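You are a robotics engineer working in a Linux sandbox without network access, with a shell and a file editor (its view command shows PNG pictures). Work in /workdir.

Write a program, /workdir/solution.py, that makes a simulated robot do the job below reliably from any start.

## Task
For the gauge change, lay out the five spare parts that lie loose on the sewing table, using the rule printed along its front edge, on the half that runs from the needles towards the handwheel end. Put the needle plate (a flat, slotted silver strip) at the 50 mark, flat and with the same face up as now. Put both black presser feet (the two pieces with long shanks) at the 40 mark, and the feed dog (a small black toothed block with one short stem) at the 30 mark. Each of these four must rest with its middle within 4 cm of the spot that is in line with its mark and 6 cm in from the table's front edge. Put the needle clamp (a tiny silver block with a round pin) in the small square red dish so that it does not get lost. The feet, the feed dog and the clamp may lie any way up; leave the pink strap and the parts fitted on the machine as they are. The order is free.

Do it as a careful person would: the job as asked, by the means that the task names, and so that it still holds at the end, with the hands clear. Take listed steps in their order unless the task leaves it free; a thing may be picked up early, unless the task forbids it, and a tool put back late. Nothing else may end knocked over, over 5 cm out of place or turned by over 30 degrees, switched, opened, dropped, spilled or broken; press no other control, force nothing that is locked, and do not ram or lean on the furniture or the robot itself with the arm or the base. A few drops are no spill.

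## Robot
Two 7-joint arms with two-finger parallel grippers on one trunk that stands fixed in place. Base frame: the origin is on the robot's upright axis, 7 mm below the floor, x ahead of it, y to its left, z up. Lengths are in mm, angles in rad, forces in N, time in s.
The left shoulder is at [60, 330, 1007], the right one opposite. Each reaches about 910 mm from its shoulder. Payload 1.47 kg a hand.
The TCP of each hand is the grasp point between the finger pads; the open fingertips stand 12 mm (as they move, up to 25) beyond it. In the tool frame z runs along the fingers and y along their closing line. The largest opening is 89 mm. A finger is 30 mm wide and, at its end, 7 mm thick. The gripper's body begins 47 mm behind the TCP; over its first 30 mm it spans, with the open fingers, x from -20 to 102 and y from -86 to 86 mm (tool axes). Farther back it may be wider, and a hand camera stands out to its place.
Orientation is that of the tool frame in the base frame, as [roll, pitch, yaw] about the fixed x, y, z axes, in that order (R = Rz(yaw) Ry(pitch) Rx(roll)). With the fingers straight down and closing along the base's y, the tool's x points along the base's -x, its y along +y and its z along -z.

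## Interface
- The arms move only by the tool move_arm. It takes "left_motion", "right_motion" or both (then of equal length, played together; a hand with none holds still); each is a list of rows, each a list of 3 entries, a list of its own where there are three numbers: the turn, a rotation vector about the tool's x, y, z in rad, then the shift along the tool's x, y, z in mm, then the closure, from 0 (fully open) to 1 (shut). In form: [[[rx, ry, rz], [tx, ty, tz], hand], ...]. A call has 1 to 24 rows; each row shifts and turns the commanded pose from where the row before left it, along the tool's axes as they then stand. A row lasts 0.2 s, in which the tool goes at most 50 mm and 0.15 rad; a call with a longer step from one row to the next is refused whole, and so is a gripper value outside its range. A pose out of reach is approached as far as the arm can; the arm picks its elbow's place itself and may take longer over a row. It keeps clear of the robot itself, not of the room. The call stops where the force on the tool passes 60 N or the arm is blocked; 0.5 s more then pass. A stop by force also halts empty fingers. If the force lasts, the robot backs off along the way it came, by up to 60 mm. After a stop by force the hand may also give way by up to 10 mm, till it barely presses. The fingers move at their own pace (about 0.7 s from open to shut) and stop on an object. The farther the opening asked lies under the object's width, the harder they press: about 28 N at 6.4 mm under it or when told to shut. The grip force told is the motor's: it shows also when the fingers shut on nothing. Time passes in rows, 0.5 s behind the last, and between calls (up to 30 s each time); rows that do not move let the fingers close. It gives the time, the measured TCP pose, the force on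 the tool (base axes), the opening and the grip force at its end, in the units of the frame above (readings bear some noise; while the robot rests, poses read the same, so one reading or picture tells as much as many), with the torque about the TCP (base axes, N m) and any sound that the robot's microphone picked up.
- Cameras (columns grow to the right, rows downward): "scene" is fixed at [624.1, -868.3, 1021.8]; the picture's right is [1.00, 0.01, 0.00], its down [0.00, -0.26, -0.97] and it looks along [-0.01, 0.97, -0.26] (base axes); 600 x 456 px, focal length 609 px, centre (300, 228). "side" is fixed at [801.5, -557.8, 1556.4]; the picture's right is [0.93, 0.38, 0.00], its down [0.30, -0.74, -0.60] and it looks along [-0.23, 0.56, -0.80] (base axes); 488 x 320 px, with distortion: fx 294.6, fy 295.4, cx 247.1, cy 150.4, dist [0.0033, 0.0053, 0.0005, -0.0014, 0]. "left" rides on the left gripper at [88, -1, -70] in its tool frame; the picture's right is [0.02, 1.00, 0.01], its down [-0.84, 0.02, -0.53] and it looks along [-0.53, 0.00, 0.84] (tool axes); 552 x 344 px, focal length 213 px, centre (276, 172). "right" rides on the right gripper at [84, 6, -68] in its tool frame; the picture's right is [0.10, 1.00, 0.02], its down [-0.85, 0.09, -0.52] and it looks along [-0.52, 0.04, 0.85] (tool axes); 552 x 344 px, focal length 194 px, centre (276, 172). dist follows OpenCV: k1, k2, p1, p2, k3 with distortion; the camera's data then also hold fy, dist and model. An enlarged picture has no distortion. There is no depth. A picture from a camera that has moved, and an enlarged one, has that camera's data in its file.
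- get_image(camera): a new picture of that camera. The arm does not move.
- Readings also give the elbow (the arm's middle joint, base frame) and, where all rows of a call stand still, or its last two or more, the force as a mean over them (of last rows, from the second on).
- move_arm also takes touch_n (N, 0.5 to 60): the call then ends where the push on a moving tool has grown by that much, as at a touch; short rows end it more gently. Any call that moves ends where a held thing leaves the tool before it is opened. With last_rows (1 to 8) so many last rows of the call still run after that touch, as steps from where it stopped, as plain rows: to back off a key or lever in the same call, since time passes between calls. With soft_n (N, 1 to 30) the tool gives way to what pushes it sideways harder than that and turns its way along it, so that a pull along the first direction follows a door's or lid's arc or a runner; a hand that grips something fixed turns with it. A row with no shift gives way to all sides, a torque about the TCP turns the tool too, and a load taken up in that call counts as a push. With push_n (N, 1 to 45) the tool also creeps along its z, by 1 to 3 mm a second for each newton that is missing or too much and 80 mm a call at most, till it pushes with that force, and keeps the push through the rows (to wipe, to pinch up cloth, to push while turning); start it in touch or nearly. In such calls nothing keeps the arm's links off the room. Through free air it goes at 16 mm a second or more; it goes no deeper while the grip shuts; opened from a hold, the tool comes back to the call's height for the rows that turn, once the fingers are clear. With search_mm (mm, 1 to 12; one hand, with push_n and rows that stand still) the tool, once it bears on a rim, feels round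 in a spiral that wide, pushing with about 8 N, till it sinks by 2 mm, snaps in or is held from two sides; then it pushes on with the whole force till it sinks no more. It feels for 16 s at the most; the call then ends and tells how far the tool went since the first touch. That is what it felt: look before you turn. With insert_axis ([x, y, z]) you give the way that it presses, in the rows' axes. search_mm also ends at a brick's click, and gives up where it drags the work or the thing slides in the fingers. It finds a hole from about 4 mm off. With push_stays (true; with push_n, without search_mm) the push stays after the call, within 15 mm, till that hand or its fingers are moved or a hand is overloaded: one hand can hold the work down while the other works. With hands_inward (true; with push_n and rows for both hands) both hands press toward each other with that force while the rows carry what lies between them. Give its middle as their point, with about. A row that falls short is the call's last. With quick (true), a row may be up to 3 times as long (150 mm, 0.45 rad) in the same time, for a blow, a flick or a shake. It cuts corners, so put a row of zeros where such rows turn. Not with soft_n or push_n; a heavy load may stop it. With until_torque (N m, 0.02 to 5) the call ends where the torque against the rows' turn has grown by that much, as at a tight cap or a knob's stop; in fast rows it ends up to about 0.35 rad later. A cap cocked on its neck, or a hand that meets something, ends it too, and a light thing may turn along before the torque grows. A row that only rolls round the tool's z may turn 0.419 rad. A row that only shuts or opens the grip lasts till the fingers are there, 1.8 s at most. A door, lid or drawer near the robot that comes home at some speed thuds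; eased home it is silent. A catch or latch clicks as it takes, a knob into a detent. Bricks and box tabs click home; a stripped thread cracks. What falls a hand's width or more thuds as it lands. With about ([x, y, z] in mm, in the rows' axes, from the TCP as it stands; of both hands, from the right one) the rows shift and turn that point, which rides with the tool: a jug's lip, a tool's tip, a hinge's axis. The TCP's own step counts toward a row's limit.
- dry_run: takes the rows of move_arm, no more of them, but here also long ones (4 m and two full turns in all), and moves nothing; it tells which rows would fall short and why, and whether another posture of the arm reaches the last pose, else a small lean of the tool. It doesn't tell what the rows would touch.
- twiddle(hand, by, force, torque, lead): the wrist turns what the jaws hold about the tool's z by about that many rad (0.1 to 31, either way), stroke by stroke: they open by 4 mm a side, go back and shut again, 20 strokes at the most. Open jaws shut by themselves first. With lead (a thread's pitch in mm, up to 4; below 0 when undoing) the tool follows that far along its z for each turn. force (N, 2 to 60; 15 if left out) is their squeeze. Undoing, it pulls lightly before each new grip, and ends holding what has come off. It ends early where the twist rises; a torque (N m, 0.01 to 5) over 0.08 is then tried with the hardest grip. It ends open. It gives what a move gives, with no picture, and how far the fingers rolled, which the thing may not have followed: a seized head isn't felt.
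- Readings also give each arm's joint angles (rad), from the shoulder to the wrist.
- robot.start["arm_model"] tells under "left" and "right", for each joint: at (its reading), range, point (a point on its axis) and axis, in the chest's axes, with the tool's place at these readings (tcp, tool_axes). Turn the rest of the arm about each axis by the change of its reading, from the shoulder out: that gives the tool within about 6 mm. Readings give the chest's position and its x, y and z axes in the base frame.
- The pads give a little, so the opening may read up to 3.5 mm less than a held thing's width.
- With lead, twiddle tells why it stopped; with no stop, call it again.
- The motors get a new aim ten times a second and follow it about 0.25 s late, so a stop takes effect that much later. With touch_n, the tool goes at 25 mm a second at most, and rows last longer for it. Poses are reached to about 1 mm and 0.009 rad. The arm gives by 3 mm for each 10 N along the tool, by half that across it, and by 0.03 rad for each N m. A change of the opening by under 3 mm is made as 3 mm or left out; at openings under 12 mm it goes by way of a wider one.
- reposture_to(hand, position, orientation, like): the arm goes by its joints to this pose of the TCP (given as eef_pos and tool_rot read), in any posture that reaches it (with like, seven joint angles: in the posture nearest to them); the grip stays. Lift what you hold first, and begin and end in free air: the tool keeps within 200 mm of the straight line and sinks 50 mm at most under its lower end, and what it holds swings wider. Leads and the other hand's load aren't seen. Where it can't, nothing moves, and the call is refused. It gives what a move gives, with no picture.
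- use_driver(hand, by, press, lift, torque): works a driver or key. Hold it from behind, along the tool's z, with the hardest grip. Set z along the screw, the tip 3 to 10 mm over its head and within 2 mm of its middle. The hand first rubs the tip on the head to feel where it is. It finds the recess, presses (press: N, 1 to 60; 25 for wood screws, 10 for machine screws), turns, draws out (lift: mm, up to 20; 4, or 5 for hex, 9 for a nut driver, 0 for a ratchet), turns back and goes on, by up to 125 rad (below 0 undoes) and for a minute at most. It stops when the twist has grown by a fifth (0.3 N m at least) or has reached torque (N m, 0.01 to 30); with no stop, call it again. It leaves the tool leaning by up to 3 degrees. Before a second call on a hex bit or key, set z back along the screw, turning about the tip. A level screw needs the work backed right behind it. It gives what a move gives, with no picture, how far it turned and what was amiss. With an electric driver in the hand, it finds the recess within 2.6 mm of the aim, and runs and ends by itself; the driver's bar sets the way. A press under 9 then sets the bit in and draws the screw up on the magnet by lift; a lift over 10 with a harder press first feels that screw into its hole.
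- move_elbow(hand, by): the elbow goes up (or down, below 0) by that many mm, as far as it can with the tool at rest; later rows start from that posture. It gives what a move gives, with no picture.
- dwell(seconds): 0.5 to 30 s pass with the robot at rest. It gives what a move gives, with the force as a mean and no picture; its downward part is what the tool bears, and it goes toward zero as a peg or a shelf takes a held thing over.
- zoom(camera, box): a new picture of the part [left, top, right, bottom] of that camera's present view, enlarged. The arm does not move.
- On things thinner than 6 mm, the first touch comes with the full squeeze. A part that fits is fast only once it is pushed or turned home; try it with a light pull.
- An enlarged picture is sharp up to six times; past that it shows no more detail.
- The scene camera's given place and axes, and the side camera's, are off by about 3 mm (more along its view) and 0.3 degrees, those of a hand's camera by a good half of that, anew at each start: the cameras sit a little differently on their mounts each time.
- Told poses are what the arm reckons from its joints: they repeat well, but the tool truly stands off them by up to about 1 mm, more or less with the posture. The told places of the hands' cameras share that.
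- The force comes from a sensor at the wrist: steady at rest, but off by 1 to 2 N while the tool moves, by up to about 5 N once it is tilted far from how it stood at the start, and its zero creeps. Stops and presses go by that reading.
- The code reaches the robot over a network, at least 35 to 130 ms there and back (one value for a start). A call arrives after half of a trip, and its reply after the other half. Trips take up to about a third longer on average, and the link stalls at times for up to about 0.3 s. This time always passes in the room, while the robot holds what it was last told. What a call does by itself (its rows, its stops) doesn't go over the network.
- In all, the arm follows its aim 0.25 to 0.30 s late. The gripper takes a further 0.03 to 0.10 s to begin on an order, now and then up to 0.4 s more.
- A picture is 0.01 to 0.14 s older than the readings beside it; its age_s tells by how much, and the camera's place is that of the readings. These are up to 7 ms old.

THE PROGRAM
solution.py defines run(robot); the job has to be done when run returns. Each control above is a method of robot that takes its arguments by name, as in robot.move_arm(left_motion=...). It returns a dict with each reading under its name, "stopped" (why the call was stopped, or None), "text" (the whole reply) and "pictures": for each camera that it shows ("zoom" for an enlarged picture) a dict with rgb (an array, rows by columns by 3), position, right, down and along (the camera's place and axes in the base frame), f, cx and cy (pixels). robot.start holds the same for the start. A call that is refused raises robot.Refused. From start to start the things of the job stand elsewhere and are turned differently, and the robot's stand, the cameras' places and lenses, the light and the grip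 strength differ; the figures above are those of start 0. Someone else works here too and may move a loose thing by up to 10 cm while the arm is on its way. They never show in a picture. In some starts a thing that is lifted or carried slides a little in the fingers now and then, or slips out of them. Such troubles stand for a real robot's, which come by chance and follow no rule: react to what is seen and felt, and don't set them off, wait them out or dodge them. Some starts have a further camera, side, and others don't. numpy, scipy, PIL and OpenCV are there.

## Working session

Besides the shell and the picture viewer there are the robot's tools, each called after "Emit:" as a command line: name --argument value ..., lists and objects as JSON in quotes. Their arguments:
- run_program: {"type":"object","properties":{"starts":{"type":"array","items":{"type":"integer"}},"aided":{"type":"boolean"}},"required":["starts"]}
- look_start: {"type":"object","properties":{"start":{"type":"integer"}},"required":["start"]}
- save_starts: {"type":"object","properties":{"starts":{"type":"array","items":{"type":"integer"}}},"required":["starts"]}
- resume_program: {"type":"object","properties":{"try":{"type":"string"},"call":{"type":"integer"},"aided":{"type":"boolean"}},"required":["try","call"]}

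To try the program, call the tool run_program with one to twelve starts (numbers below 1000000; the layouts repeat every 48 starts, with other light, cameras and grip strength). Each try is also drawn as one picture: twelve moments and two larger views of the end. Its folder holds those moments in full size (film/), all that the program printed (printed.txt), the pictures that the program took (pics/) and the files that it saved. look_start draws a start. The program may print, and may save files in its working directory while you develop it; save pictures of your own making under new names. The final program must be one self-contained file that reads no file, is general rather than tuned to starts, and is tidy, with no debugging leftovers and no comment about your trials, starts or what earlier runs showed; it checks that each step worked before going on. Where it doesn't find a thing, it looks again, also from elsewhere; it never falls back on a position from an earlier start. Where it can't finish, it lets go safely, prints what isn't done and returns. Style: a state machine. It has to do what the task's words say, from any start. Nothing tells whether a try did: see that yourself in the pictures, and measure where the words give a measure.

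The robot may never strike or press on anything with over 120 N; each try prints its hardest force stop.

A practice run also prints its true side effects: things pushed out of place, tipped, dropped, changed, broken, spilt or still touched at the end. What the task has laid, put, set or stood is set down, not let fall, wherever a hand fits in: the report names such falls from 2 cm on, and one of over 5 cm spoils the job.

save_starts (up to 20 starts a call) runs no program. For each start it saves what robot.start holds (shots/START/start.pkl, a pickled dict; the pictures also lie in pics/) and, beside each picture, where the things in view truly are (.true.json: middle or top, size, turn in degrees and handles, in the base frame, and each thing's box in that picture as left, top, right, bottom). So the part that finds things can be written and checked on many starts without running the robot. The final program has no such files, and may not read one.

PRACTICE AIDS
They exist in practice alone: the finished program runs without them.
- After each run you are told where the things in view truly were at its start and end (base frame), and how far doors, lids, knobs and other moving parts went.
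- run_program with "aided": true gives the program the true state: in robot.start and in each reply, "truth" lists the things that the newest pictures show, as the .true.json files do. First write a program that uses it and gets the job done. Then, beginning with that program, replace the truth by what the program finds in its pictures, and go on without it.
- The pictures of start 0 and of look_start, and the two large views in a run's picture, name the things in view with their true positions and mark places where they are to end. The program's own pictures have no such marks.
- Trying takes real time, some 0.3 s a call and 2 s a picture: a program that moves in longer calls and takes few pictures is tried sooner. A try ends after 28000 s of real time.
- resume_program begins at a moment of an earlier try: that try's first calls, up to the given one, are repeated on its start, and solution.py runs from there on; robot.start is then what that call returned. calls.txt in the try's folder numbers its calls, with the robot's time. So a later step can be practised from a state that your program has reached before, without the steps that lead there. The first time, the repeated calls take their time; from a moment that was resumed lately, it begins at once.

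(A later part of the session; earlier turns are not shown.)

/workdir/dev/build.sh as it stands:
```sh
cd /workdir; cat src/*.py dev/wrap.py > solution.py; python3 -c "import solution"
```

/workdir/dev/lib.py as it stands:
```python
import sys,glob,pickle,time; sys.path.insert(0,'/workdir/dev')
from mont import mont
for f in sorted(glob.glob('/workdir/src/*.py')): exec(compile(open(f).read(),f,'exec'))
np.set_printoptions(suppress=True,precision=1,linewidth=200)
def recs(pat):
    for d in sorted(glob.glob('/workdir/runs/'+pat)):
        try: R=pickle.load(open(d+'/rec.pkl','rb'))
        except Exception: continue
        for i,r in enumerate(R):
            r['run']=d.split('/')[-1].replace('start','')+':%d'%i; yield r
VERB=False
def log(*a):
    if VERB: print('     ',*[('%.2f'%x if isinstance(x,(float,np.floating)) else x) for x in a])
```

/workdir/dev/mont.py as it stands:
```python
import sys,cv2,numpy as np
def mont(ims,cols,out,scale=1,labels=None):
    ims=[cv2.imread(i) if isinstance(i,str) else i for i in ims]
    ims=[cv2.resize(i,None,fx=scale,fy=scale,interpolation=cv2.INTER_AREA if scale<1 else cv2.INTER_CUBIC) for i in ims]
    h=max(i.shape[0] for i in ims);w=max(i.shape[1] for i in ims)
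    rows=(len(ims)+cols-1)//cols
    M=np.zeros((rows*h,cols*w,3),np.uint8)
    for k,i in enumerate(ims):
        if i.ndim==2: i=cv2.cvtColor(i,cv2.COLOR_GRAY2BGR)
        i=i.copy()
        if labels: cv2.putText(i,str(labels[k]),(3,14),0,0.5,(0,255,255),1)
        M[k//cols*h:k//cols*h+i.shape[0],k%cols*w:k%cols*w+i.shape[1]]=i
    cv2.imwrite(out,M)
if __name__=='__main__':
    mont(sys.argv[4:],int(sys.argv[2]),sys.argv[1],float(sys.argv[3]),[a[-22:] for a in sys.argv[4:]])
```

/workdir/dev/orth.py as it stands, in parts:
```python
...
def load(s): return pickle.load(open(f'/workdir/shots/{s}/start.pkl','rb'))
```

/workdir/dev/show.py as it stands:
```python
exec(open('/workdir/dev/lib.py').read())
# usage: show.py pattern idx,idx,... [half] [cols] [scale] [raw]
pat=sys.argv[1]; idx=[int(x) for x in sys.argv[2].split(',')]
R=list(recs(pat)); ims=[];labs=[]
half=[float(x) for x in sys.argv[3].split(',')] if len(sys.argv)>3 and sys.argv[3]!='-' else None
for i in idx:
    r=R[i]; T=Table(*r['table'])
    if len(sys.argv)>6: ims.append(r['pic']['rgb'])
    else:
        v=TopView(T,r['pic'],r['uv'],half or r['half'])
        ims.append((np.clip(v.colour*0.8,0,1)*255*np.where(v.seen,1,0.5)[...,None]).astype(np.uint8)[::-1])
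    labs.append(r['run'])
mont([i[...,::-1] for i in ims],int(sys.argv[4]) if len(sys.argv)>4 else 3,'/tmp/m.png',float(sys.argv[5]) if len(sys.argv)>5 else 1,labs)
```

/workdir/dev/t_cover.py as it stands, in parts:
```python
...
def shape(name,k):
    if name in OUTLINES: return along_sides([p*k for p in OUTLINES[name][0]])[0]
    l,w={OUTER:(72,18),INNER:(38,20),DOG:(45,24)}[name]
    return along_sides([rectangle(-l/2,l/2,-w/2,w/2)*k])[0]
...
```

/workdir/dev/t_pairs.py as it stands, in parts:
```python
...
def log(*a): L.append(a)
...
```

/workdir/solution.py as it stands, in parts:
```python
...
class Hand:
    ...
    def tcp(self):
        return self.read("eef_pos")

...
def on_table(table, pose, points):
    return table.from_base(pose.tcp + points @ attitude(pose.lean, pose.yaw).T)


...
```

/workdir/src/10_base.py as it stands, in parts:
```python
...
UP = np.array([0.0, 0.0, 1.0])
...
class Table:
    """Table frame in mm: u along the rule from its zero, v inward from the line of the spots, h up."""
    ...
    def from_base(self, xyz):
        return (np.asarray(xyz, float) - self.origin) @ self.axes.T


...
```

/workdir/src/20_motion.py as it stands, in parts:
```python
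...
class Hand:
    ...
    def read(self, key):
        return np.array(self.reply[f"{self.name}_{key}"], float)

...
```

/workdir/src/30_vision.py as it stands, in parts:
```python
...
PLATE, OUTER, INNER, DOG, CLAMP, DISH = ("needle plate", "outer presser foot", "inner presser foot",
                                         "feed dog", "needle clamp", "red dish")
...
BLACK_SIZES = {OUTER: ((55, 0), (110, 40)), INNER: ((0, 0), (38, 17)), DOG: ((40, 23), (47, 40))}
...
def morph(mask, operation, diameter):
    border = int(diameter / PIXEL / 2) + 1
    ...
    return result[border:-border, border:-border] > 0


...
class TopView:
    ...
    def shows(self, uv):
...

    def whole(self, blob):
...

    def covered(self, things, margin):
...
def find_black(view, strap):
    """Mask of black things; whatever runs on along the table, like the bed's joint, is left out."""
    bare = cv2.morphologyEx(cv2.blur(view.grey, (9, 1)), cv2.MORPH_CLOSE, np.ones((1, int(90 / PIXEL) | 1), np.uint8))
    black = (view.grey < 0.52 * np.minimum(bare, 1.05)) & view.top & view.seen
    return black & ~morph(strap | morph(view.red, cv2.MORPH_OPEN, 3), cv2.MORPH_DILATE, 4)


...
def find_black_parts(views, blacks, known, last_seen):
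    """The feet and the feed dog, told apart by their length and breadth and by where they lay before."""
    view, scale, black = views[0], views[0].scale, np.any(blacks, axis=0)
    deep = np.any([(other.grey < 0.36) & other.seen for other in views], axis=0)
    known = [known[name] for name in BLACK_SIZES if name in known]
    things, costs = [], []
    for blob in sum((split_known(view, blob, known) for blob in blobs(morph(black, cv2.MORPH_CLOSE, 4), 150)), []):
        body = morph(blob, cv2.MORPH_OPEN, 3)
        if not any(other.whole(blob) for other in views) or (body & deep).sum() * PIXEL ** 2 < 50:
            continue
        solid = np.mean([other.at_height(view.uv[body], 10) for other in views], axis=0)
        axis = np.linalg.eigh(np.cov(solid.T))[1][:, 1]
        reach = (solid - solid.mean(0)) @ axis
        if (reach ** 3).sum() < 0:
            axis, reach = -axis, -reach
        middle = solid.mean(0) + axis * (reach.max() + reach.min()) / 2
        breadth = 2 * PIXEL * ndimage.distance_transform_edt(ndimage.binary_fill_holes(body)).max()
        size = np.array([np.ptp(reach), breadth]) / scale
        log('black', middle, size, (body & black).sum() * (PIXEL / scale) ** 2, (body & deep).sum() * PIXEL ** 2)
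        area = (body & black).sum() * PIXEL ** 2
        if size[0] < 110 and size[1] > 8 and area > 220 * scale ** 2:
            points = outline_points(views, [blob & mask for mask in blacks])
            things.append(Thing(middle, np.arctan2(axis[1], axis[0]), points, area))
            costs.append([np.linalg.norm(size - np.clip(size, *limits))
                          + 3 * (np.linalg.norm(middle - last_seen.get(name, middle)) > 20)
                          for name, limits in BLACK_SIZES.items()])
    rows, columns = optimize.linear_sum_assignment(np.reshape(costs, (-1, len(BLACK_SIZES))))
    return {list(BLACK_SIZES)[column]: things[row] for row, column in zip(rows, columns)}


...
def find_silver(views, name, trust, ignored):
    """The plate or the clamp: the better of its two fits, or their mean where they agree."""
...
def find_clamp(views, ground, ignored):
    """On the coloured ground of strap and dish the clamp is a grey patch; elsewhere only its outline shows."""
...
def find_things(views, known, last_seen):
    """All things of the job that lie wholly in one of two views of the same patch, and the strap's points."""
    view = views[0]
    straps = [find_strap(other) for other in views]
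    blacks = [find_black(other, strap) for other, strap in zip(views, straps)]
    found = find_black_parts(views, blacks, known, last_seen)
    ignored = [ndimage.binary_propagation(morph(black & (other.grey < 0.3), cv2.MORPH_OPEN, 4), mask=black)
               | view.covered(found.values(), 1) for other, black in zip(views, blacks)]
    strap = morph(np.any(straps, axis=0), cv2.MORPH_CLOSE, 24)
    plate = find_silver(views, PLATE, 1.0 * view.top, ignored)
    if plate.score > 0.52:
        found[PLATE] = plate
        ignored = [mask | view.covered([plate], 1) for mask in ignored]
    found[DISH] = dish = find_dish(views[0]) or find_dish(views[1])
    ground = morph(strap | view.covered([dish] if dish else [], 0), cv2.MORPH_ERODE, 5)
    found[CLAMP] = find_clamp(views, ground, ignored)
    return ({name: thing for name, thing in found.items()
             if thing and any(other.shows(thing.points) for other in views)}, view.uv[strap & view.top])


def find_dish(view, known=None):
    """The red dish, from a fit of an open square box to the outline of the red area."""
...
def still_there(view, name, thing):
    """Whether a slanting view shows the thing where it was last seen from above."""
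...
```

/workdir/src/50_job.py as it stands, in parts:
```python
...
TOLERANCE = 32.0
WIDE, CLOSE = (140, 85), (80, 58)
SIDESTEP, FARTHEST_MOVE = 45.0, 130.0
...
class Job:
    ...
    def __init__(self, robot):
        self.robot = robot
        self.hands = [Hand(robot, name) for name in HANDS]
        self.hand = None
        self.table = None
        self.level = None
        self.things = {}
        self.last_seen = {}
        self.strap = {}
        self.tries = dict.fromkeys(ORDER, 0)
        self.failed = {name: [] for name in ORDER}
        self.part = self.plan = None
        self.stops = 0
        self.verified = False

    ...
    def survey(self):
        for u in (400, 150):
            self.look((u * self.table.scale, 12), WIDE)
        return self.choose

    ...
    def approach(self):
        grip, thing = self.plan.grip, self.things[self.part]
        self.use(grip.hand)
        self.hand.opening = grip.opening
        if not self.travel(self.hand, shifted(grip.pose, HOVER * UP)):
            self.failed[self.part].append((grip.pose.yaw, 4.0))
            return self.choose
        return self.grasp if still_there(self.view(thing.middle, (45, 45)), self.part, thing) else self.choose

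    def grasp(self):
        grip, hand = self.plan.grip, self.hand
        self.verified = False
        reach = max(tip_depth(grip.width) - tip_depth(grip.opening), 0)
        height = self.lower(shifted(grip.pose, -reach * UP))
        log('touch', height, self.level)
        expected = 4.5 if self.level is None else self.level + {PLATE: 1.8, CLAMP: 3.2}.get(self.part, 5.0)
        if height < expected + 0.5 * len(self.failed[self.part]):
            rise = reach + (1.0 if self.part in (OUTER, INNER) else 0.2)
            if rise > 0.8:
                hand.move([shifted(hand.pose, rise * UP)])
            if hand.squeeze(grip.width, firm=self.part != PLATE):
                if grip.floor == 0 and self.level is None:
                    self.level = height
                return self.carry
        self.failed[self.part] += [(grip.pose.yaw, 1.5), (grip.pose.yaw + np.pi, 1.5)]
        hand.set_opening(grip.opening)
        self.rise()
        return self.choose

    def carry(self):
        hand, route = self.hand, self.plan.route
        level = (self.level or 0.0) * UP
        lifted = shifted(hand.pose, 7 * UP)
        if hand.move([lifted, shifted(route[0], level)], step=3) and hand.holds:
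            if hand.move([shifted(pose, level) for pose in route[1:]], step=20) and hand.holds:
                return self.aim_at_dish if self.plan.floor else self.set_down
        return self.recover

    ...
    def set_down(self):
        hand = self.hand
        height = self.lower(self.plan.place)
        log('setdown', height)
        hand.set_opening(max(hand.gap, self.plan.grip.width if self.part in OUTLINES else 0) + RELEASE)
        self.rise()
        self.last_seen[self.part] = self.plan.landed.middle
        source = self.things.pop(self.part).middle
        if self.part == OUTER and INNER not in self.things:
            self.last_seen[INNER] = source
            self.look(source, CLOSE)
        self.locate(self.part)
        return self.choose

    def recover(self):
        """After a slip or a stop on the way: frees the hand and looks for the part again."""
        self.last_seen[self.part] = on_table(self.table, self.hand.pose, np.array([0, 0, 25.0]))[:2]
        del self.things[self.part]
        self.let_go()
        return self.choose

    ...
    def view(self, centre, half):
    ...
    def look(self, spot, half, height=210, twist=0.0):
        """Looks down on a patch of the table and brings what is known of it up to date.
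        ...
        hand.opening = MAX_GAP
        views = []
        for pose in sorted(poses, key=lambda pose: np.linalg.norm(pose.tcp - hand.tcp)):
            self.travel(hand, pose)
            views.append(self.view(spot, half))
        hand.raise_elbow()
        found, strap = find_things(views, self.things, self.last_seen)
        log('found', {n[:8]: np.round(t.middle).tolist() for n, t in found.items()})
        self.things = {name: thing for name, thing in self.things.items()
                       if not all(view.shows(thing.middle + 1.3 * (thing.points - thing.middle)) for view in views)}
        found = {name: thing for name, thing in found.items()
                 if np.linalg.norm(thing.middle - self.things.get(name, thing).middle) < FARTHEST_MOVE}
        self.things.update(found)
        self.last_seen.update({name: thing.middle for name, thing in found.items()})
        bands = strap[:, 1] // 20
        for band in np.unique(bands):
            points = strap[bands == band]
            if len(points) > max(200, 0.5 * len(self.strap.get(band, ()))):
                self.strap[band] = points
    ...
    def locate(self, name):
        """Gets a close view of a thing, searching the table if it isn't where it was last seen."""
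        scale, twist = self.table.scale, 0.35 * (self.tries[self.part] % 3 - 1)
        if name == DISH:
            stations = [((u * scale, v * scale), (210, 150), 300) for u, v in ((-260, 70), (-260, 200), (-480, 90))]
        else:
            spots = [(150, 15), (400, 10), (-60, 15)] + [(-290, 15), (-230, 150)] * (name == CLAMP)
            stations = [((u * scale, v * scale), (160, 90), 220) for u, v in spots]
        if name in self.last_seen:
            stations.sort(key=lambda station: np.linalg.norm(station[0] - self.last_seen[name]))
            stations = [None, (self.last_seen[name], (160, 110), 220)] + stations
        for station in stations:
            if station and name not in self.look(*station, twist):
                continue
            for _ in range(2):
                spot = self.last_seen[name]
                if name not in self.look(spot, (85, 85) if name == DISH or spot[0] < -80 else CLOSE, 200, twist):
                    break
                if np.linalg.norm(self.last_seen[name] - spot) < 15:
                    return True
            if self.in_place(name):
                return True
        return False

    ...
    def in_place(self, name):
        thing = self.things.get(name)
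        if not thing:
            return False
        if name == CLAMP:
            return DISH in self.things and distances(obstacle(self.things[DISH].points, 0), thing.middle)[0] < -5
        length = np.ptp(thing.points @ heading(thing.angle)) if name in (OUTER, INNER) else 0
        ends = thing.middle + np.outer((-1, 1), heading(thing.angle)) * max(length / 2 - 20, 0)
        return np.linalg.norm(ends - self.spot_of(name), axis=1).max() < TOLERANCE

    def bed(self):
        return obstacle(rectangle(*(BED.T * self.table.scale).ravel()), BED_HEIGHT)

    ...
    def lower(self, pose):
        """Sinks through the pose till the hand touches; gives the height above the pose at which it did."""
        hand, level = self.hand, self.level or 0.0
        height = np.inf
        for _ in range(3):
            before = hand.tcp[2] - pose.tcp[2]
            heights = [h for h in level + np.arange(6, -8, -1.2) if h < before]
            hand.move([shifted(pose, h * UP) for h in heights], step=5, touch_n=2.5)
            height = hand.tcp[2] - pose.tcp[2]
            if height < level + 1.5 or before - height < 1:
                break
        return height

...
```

View /tmp/m.png

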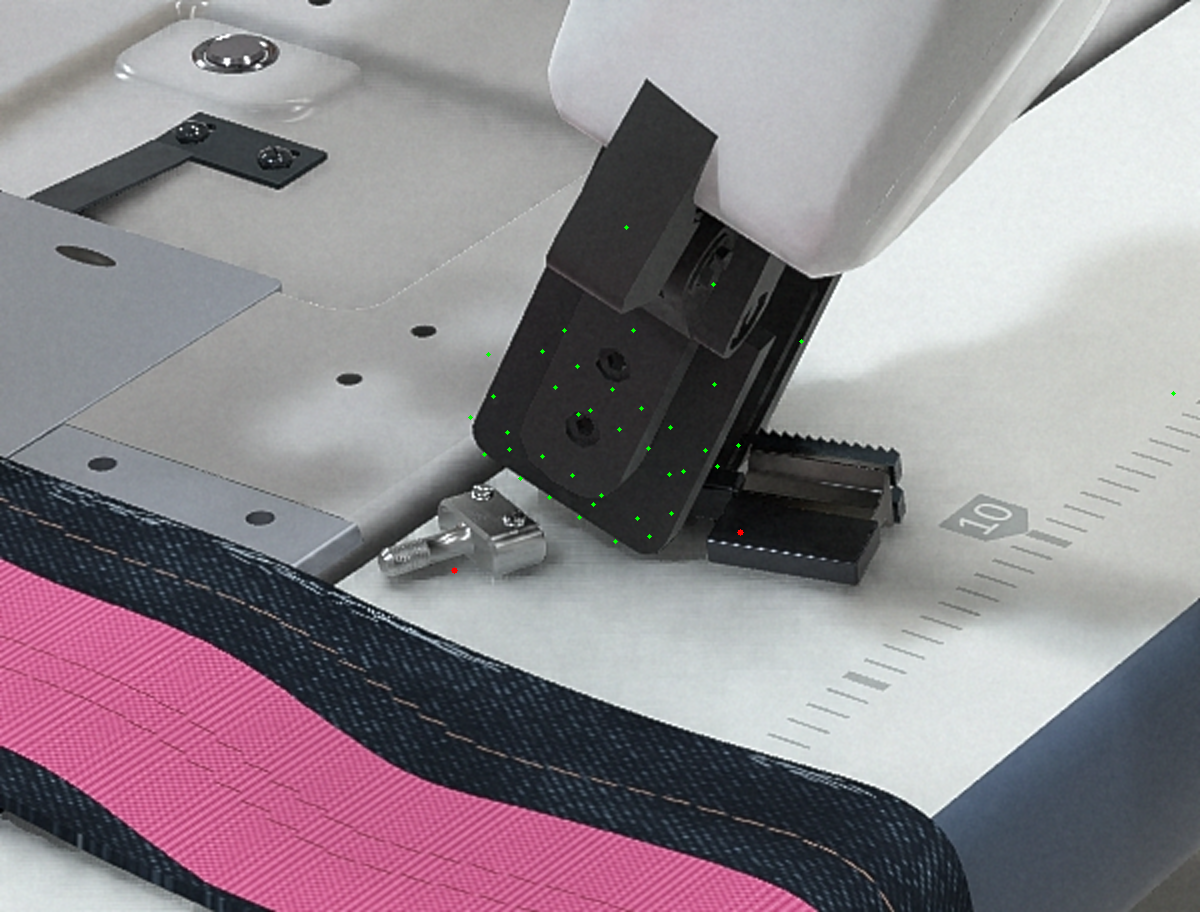

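```bash
cd /workdir && cat > /tmp/t.py <<'E'
exec(open('/workdir/dev/lib.py').read())
import json
for s in range(36):
    T={}
    for f in glob.glob(f'shots/{s}/pics/*.true.json'):
        j=json.load(open(f)); j=j if isinstance(j,list) else j.get('things',j)
        for t in j:
            if t['name']!='screw dish' or 'top' in t: T[t['name']]=t
    g=lambda n:np.array(T[n].get('centre',T[n].get('top')),float)
    try:
        a,b=g('30 cm mark of the table rule'),g('50 cm mark of the table rule')
    except KeyError as e: print(s,'no',e); continue
    sc=np.linalg.norm(b-a)/200; u=(b-a)/200/sc; yaw=np.arctan2(u[0],-u[1]); tb=Table(a-300*sc*u,yaw,sc)
    p=T.get('three eighths needle plate'); d=T.get('screw dish')
    print(s,'sc %.2f'%sc,'plate',p and (np.round(tb.from_base(g('three eighths needle plate'))[:2]/sc), round((p['yaw']-np.degrees(yaw)+90)%180)),'dish',d and np.round(tb.from_base(g('screw dish'))[:2]/sc))
E
python3 /tmp/t.py
```

```text
0 sc 0.94 plate (array([229.,  10.]), 174) dish [-304.    1.]
1 sc 1.03 plate (array([219.,  22.]), 145) dish [-385.   16.]
2 sc 0.96 plate (array([220., -42.]), 82) dish [-245.  175.]
3 sc 0.92 plate (array([198., -32.]), 120) dish [-222.   30.]
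4 sc 0.95 plate (array([198., -13.]), 158) dish [-361.   23.]
5 sc 0.95 plate (array([184., -37.]), 146) dish [-191.  162.]
6 sc 0.93 plate (array([218.,  31.]), 114) dish [-235.  140.]
7 sc 1.08 plate (array([219.,  -5.]), 101) dish [-359.   12.]
8 sc 0.96 plate (array([229., -14.]), 81) dish [-277.   26.]
9 sc 0.92 plate (array([230.,  -5.]), 147) dish [-335.   85.]
10 sc 0.93 plate (array([244., -25.]), 108) dish [-176.   47.]
11 sc 1.04 plate (array([232.,  31.]), 54) dish [-295.  109.]
12 sc 1.05 plate (array([232.,  -0.]), 173) dish [-188.   59.]
13 sc 1.03 plate (array([180., -42.]), 66) dish [-157.   57.]
14 sc 0.95 plate (array([192., -12.]), 168) dish [-197.  170.]
15 sc 0.96 plate (array([232.,  30.]), 75) dish [-231.   56.]
16 sc 0.95 plate (array([220., -23.]), 37) dish [-246.    7.]
17 sc 1.05 plate (array([201., -28.]), 169) dish [-244.   37.]
18 sc 0.95 plate (array([214., -16.]), 109) dish [-265.  156.]
19 sc 0.94 plate (array([229., -17.]), 94) dish [-214.  106.]
20 sc 0.96 plate (array([193., -25.]), 85) dish [-277.  186.]
21 sc 0.94 plate (array([241.,  24.]), 98) dish [-182.   51.]
22 sc 1.05 plate (array([215.,  44.]), 86) dish [-244.  180.]
23 sc 0.93 plate (array([252.,  -6.]), 23) dish [-239.   68.]
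24 sc 0.94 plate (array([213.,  14.]), 38) dish [-160.  -21.]
25 sc 0.93 plate (array([219., -39.]), 101) dish [-167.  145.]
26 sc 1.04 plate (array([227.,  18.]), 73) dish [-297.  178.]
27 sc 1.08 plate (array([242.,  16.]), 179) dish [-380.   23.]
28 sc 1.06 plate (array([207., -43.]), 50) dish [-291.  145.]
29 sc 0.92 plate (array([241., -22.]), 89) dish [-232.  111.]
30 sc 1.03 plate (array([235., -20.]), 63) dish [-379.  100.]
31 sc 0.97 plate (array([225., -12.]), 75) dish [-191.  162.]
32 sc 0.97 plate (array([215., -25.]), 35) dish [-271.   -5.]
33 sc 0.97 plate (array([221., -24.]), 72) dish [-199.  157.]
34 sc 1.04 plate (array([222., -26.]), 79) dish [-298.  117.]
35 sc 1.04 plate (array([182.,  15.]), 179) dish [-267.   96.]
```

```bash
cd /workdir && sed -n '/STATE inspect needle clamp/,/STATE carry/p' runs/016_start31/log.txt | grep -v 'metal\|^   #\|black\|scores plate' | cut -c1-200; grep -h '^still needle clamp' runs/01[1346]*/log.txt | awk '{print $4}' | sort -n | tr '\n' ' '; echo; grep -h '^still needle plate' runs/01[1346]*/log.txt | awk '{print $4}' | sort -n | tr '\n' ' '; echo;  grep -h '^still inner\|^still outer' runs/01[1346]*/log.txt | awk '{print $5}' | sort -n | head -12 | tr '\n' ' '
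```

```text
STATE inspect needle clamp
  pic 29 look left [-252.5   68. ] (210, 150) eye [-298.3   70.   300.8]
  pic 30 look left [-252.5   68. ] (210, 150) eye [-208.7   70.3  299.6]
dish [-189.2  152.8    1.7   35.4   11.1] 1.98 24
scores clamp 0.34 [-58.4  52. ] 0.30 [-101.3  -22.8]
found {'red dish': [-189.0, 153.0]}
  pic 31 look left [-189.2  152.8] (85, 85) eye [-236.2  154.8  200.4]
  pic 32 look left [-189.2  152.8] (85, 85) eye [-145.7  155.3  200.6]
dish [-189.4  153.3    1.7   35.5   11. ] 1.36 24
scores clamp 0.15 [-165.1  189.4] 0.14 [-105.1  107.6]
found {'red dish': [-189.0, 153.0]}
  pic 33 look left [42.4 40.2] (80, 58) eye [ -4.5  21.7 199.8]
  pic 34 look left [42.4 40.2] (80, 58) eye [ 86.1  42.6 199.2]
scores clamp 0.48 [39.9 42.1] 0.45 [39.8 41.7]
found {'needle c': [40.0, 42.0]}
STATE make_plan needle clamp
plan left cost 4.70 4.70 turn 65.00 yaw 36.92 26.92 lean [25.6 19.2] [28.5 14.5] w 17.77 25.77 to [-189.4  153.3] lift 19.00
STATE approach needle clamp
  pic 35 approach left [39.8 41.9] (45, 45) eye [122.4 -50.8  75.4]
still needle clamp 0.00 [-44.1 -45.3] -2.86
STATE choose needle clamp
STATE inspect needle clamp
  pic 36 look left [-189.4  153.3] (85, 85) eye [-146.6   75.4  200.4]
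  pic 37 look left [-189.4  153.3] (85, 85) eye [-237.6  154.   199.3]
dish [-190.6  153.3    0.1   35.5   11.5] 1.56 24
scores clamp 0.16 [-166.4  189.2] 0.00 [-219.5  183.4]
found {'red dish': [-191.0, 153.0]}
  pic 38 look left [39.8 41.9] (80, 58) eye [ -6.8  23.1 199.3]
  pic 39 look left [39.8 41.9] (80, 58) eye [ 83.1  43.3 200. ]
scores clamp 0.57 [38.6 41.2] 0.52 [39.3 41.8]
found {'needle c': [39.0, 42.0]}
STATE make_plan needle clamp
plan left cost 4.51 4.51 turn 15.00 yaw -10.07 9.93 lean [27.6 -4.9] [27.6  4.8] w 23.49 29.49 to [-190.6  153.3] lift 19.00
STATE approach needle clamp
  pic 40 approach left [38.9 41.5] (45, 45) eye [ 26.4 -71.1  82.1]
still needle clamp 0.29 [-4.2 -2.8] 10.51
STATE grasp needle clamp
touch 0.88 -1.66
STATE carry needle clamp
0.00 0.29 0.31 0.32 0.35 0.36 0.39 0.40 0.40 0.41 0.41 0.41 0.42 0.44 0.44 0.44 0.44 0.45 0.45 0.45 0.45 0.45 0.46 0.46 0.46 0.47 0.47 0.48 0.49 0.49 0.50 0.50 0.50 0.50 0.51 0.53 0.53 0.54 0.54 
0.00 0.04 0.06 0.62 0.64 0.65 0.67 0.70 0.70 0.70 0.71 0.71 0.71 0.71 0.72 0.73 0.73 0.74 0.74 0.74 0.74 0.74 0.74 0.74 0.75 0.76 0.76 0.76 0.77 0.77 0.77 0.77 0.78 0.79 0.79 0.80 0.81 0.82 0.82 0.83 0.84 0.85 0.86 0.86 0.87 0.89 0.90 0.90 
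0.55 0.57 0.68 0.69 0.70 0.70 0.71 0.71 0.71 0.74 0.75 0.76 
```

```bash
cd /workdir; python3 dev/show.py '016_start31' 33,35,40 45,45 3 2; cp /tmp/m.png /tmp/m1.png; python3 dev/show.py '016_start31' 35,40 - 2 1 raw; python3 - <<'E'
import cv2,numpy as np
a=cv2.imread('/tmp/m1.png'); b=cv2.imread('/tmp/m.png'); w=max(a.shape[1],b.shape[1])
p=lambda x:np.pad(x,((0,0),(0,w-x.shape[1]),(0,0)))
cv2.imwrite('/tmp/m.png',np.vstack([p(a),p(b)]))
E
```

```text
(no output)
```

View /tmp/m.png

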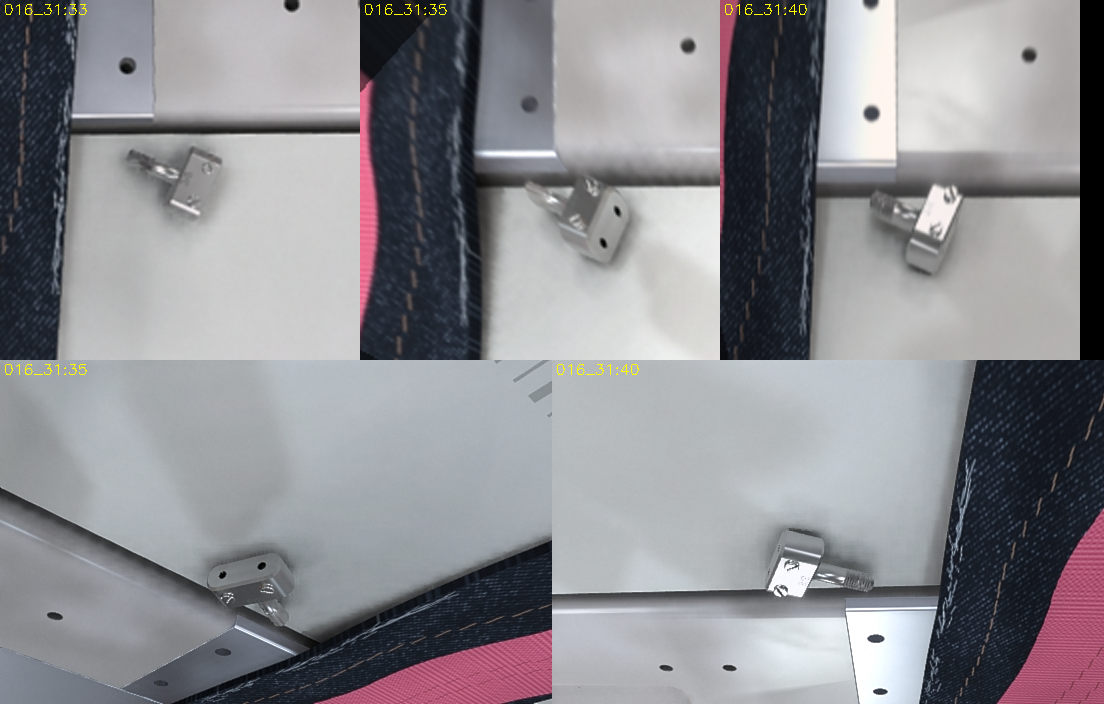

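```bash
cd /workdir && python3 - <<'E'
import re
def sub(f,a,b,n=1):
    s=open(f).read(); assert s.count(a)==n,(f,a,s.count(a)); open(f,'w').write(s.replace(a,b))
V='src/30_vision.py'; J='src/50_job.py'
sub(V,"""    black = (view.grey < 0.52 * np.minimum(bare, 1.05)) & view.top & view.seen
""","""    black = (view.grey < 0.52 * np.minimum(bare, 1.05)) & view.top & view.seen
    black &= np.roll(black, 1, axis=0) | np.roll(black, -1, axis=0)
""")
sub(V,"other.whole(blob) for other in views","other.whole(body) for other in views")
sub(V,"""    plate = find_silver(views, PLATE, 1.0 * view.top, ignored)""","""    plate = find_silver(views, PLATE, 1.0 * morph(view.top, cv2.MORPH_DILATE, 14), ignored)""")
sub(V,'''    """All things of the job that lie wholly in one of two views of the same patch, and the strap's points."""''','''    """The things of the job in two views of the same patch, and the strap's points."""''')
sub(V,"""    found[DISH] = dish = find_dish(views[0]) or find_dish(views[1])
    ground = morph(strap | view.covered([dish] if dish else [], 0), cv2.MORPH_ERODE, 5)
    found[CLAMP] = find_clamp(views, ground, ignored)
    return ({name: thing for name, thing in found.items()
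             if thing and any(other.shows(thing.points) for other in views)}, view.uv[strap & view.top])
""","""    dish = find_dish(views[0]) or find_dish(views[1])
    ground = morph(strap | view.covered([dish] if dish else [], 0), cv2.MORPH_ERODE, 5)
    for name, thing in ((DISH, dish), (CLAMP, find_clamp(views, ground, ignored))):
        if thing and any(other.shows(thing.points) for other in views):
            found[name] = thing
    return found, view.uv[strap & view.top]
""")
s=open(V).read()
s+='''

def gone(views, found, name, thing):
    """Whether the views show a thing's place, and show it bare or taken by what was found there."""
    if not all(view.shows(thing.middle + 1.3 * (thing.points - thing.middle)) for view in views):
        return False
    taken = any(np.linalg.norm(other.middle - thing.middle) < 15 for other in found.values())
    return taken or name not in BLACK_SIZES or not still_there(views[0], name, thing)
'''
open(V,'w').write(s)
sub(J,"""        self.things = {name: thing for name, thing in self.things.items()
                       if not all(view.shows(thing.middle + 1.3 * (thing.points - thing.middle)) for view in views)}
""","""        self.things = {name: thing for name, thing in self.things.items() if not gone(views, found, name, thing)}
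""")
sub(J,"WIDE, CLOSE = (140, 85), (80, 58)","WIDE, CLOSE = (145, 92), (80, 58)")
sub(J,"self.look((u * self.table.scale, 12), WIDE)","self.look((u * self.table.scale, 2), WIDE)")
sub(J,"""[(150, 15), (400, 10), (-60, 15)] + [(-290, 15), (-230, 150)] * (name == CLAMP)""","""[(150, 8), (400, 8), (-60, 8)] + [(-290, 8), (-230, 150)] * (name == CLAMP)""")
sub(J,"(160, 90), 220) for u, v in spots]","(160, 100), 220) for u, v in spots]")
sub(J,"max(length / 2 - 20, 0)","max(length / 2 - 17, 0)")
# slanting check
sub(J,"""        return self.grasp if still_there(self.view(thing.middle, (45, 45)), self.part, thing) else self.choose
""","""        # The slanting look can miss a part; a later look from above that finds it unmoved overrules it.
        confirmed = np.linalg.norm(thing.middle - self.missed_at) < 3
        if confirmed or still_there(self.view(thing.middle, (45, 45)), self.part, thing):
            return self.grasp
        self.missed_at = thing.middle
        return self.choose
""")
sub(J,"""        self.part = self.plan = None
""","""        self.missed_at = np.full(2, np.inf)
        self.part = self.plan = None
""")
# level by hand
sub(J,"        self.level = None\n","        self.levels = {}\n")
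sub(J,"""        expected = 4.5 if self.level is None else self.level + {PLATE: 1.8, CLAMP: 3.2}.get(self.part, 5.0)
        if height < expected + 0.5 * len(self.failed[self.part]):
""","""        allowance = {PLATE: 1.8, CLAMP: 3.2}.get(self.part, 5.0) if hand in self.levels else 6.0
        if height < self.level() + allowance + 0.5 * len(self.failed[self.part]):
""")
sub(J,"log('touch', height, self.level)","log('touch', height, self.level())")
sub(J,"""                if grip.floor == 0 and self.level is None:
                    self.level = height
""","""                if grip.floor == 0:
                    self.levels.setdefault(hand, height)
""")
sub(J,"        level = (self.level or 0.0) * UP\n","        level = self.level() * UP\n")
sub(J,"hand, level = self.hand, self.level or 0.0","hand, level = self.hand, self.level()")
sub(J,"""    def bed(self):
""",'''    def level(self):
        """How far above the frame's zero the working hand, or else the other one, has felt the table."""
        return self.levels.get(self.hand, max(self.levels.values(), default=0.0))

    def bed(self):
''')
E
sh dev/build.sh; cat dev/t_pairs.py
```

```text
# replays find_things on all recorded pairs of look pictures, against the truth
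exec(open('/workdir/dev/lib.py').read())
from multiprocessing import Pool
cv2.setNumThreads(1)
def pairs(pat):
    prev=None
    for r in recs(pat):
        if r['tag']!='look': prev=None; continue
        if prev is not None and np.allclose(prev['uv'],r['uv']): yield prev,r; prev=None
        else: prev=r
L=[]
def log(*a): L.append(a)
def one(pr):
    a,b=pr; T=Table(*a['table']); L.clear()
    vs=[TopView(T,r['pic'],r['uv'],r['half']) for r in pr]
    found,_=find_things(vs,{},{})
    out=[];stats=[]
    for n in HEIGHTS:
        t=b['truth'].get('three eighths '+n if n!=DISH else 'screw dish')
        uv=T.from_base(t.get('centre',t.get('top')))[:2] if t else np.array([9e3,9e3])
        inview=(abs(uv-b['uv'])<np.array(b['half'])-{DISH:55,PLATE:36,OUTER:38,DOG:28,INNER:24,CLAMP:16}[n]).all()
        if n in found:
            e=np.linalg.norm(found[n].middle-uv)
            if e>{OUTER:17,DOG:9,INNER:7}.get(n,3): out.append('%s WRONG %s at %s true %s score %.2f'%(b['run'],n,found[n].middle,uv,found[n].score))
        elif inview and not (n==INNER and OUTER in found and np.linalg.norm(found[OUTER].middle-uv)<20): out.append('%s MISS %s true %s'%(b['run'],n,uv))
        for l in L:
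            if l[0]=='scores' and l[1]==n[7:]: stats.append((n,np.linalg.norm(l[3]-uv)<5,inview,l[2],b['run'],l[3]))
    return out,stats
if __name__=='__main__':
    with Pool(4) as p: res=p.map(one,list(pairs(sys.argv[1])))
    print(len(res),'pairs')
    for o,_ in res:
        for l in o: print(l)
    st=[s for _,ss in res for s in ss]
    for n in (PLATE,CLAMP):
        print(n,'true lowest',[(round(float(s[3]),2),s[4]) for s in sorted([s for s in st if s[0]==n and s[1] and s[2]],key=lambda s:s[3])[:5]])
        print(n,'false highest',[(round(float(s[3]),2),s[4],np.round(s[5]).tolist()) for s in sorted([s for s in st if s[0]==n and not s[1]],key=lambda s:-s[3])[:5]])
```

```bash
cd /workdir && nproc; time python3 dev/t_pairs.py '01[46]*' 2>&1 | cut -c1-250
```

```text
2
Still running in the background as job /tmp/bash_jobs.1000/11875f96b0f3 (pid 5407).
```

```bash
cd /workdir && cat > dev/final.py <<'E'
"""Builds the clean solution.py from src/."""
import ast, glob, re
HEAD = '''"""Lays out the five spare parts of a gauge change on a sewing table.

The hand cameras read the rule along the front edge to get the table's frame and then look down on the parts.
Each part is pinched with the fingertips on the table, carried low, set down by touch and looked at again.
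`Job` is the state machine; what stands above it is geometry, arm control, vision and grip planning.
"""
import contextlib
import itertools
from collections import namedtuple

import cv2
import numpy as np
from scipy import ndimage, optimize, spatial
from scipy.spatial.transform import Rotation
'''
TITLES = ["Frames and pictures", "Arms", "Finding the things", "Planning a move", "The job"]
parts = []
for title, f in zip(TITLES, sorted(glob.glob('/workdir/src/*.py'))):
    lines = [l for l in open(f).read().split('\n')
             if not re.match(r'\s*(log|record)\(', l) and not re.match(r'(import|from) ', l)]
    parts.append('# ' + ('---- ' + title + ' ').ljust(100, '-') + '\n\n' + '\n'.join(lines).strip() + '\n')
text = HEAD + '\n' + '\n\n'.join(parts)
ast.parse(text)
open('/workdir/solution.py', 'w').write(text)
print(len(text.split('\n')), 'lines; longest', max(map(len, text.split('\n'))))
E
python3 - <<'E'
f='/workdir/src/50_job.py'; s=open(f).read()
a="""        height = self.lower(self.plan.place)
        log('setdown', height)
"""
b="""        self.lower(self.plan.place)
        log('setdown', hand.tcp[2] - self.plan.place.tcp[2])
"""
assert a in s; s=s.replace(a,b)
a="""        self.last_seen[self.part] = on_table(self.table, self.hand.pose, np.array([0, 0, 25.0]))[:2]
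"""
b="""        print(f"The {self.part} didn't arrive ({'stopped' if self.hand.holds else 'slipped'}); taking it up again.")
"""+a
assert a in s; s=s.replace(a,b)
open(f,'w').write(s)
E
python3 dev/final.py; python3 -m pyflakes solution.py 2>&1 | head; sh dev/build.sh
```

```text
1253 lines; longest 123
python3.13: No module named pyflakes
```

```bash
cat /tmp/bash_jobs.1000/11875f96b0f3/stdout /tmp/bash_jobs.1000/11875f96b0f3/stderr
```

```text
2
389 pairs
014_17:17 MISS inner presser foot true [156.1  23.4]
014_17:17 MISS feed dog true [81.3 13.3]
014_17:57 WRONG outer presser foot at [414.6  -1.9] true [432.6   7.2] score 1796.75
014_17:57 MISS inner presser foot true [393.7   6.1]
014_18:32 WRONG outer presser foot at [375.6  -5.5] true [393.5   4.7] score 1405.25
014_18:32 MISS inner presser foot true [354.8  -0.3]
014_18:51 WRONG outer presser foot at [374.  -5.] true [393.5   4.7] score 1425.00
014_19:6 WRONG needle plate at [215.8 -14.7] true [213.  -15.8] score 0.84
014_22:37 WRONG outer presser foot at [415.2  -5.1] true [431.2   5.8] score 1727.00
014_22:37 MISS inner presser foot true [392.3   0.1]
014_22:58 WRONG outer presser foot at [412.8  -3.6] true [431.2   5.8] score 1741.25
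014_22:58 MISS inner presser foot true [392.3   0.1]
016_27:10 WRONG needle clamp at [46.4 47.8] true [49.4 47.4] score 0.69
016_28:47 MISS red dish true [-311.5  150.8]
016_29:46 WRONG needle clamp at [41.3 40.7] true [39.3 38.2] score 0.57
016_31:32 WRONG red dish at [-189.4  153.3] true [-186.9  151.2] score 35.49
016_31:34 WRONG needle clamp at [39.8 41.9] true [42.7 38.4] score 0.48
016_31:37 WRONG red dish at [-190.6  153.3] true [-186.9  151.2] score 35.54
016_31:39 WRONG needle clamp at [38.9 41.5] true [42.7 38.4] score 0.57
016_31:43 WRONG needle clamp at [-192.1  152.6] true [-187.8  150.2] score 0.70
016_31:43 WRONG red dish at [-190.2  152.3] true [-185.8  150.3] score 35.34
016_31:45 WRONG needle clamp at [-191.   152.6] true [-187.8  150.2] score 0.74
016_31:45 WRONG red dish at [-189.2  153.5] true [-185.8  150.3] score 35.43
016_33:42 MISS red dish true [-193.6  153.1]
016_33:44 WRONG outer presser foot at [-395.9  303.2] true [397.6   4.3] score 313.75
016_35:13 WRONG outer presser foot at [146.7  27.6] true [157.5  56.5] score 2052.25
016_35:13 MISS inner presser foot true [140.4   2.2]
016_35:25 WRONG outer presser foot at [417.8   4.9] true [440.1  25.3] score 1822.25
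016_35:25 MISS inner presser foot true [390.5   0.4]
016_35:27 WRONG outer presser foot at [415.9   4.4] true [440.1  25.3] score 1869.50
016_35:27 MISS inner presser foot true [390.5   0.4]
016_35:30 WRONG outer presser foot at [419.4  -6.8] true [449.6  -6.6] score 1640.75
016_35:30 MISS inner presser foot true [390.5   0.4]
016_35:49 WRONG outer presser foot at [420.7  -6.9] true [449.6  -6.6] score 1558.25
016_35:49 MISS inner presser foot true [390.5   0.4]
needle plate true lowest [(0.73, '014_16:7'), (0.77, '014_18:10'), (0.78, '016_33:18'), (0.78, '014_22:13'), (0.79, '016_30:10')]
needle plate false highest [(0.44, '014_20:42', [-255.0, 192.0]), (0.43, '014_25:72', [30.0, 80.0]), (0.43, '014_20:40', [-255.0, 192.0]), (0.42, '014_25:76', [-149.0, 154.0]), (0.42, '014_19:37', [-69.0, 164.0])]
needle clamp true lowest [(0.46, '014_25:44'), (0.48, '016_31:34'), (0.5, '016_33:48'), (0.51, '014_25:66'), (0.51, '016_29:56')]
needle clamp false highest [(0.7, '016_31:43', [-193.0, 154.0]), (0.38, '014_25:4', [238.0, -39.0]), (0.38, '016_29:22', [441.0, 4.0]), (0.37, '016_34:18', [498.0, 3.0]), (0.37, '016_35:16', [106.0, -21.0])]

real	9m44.484s
user	19m4.888s
sys	0m4.155s
```

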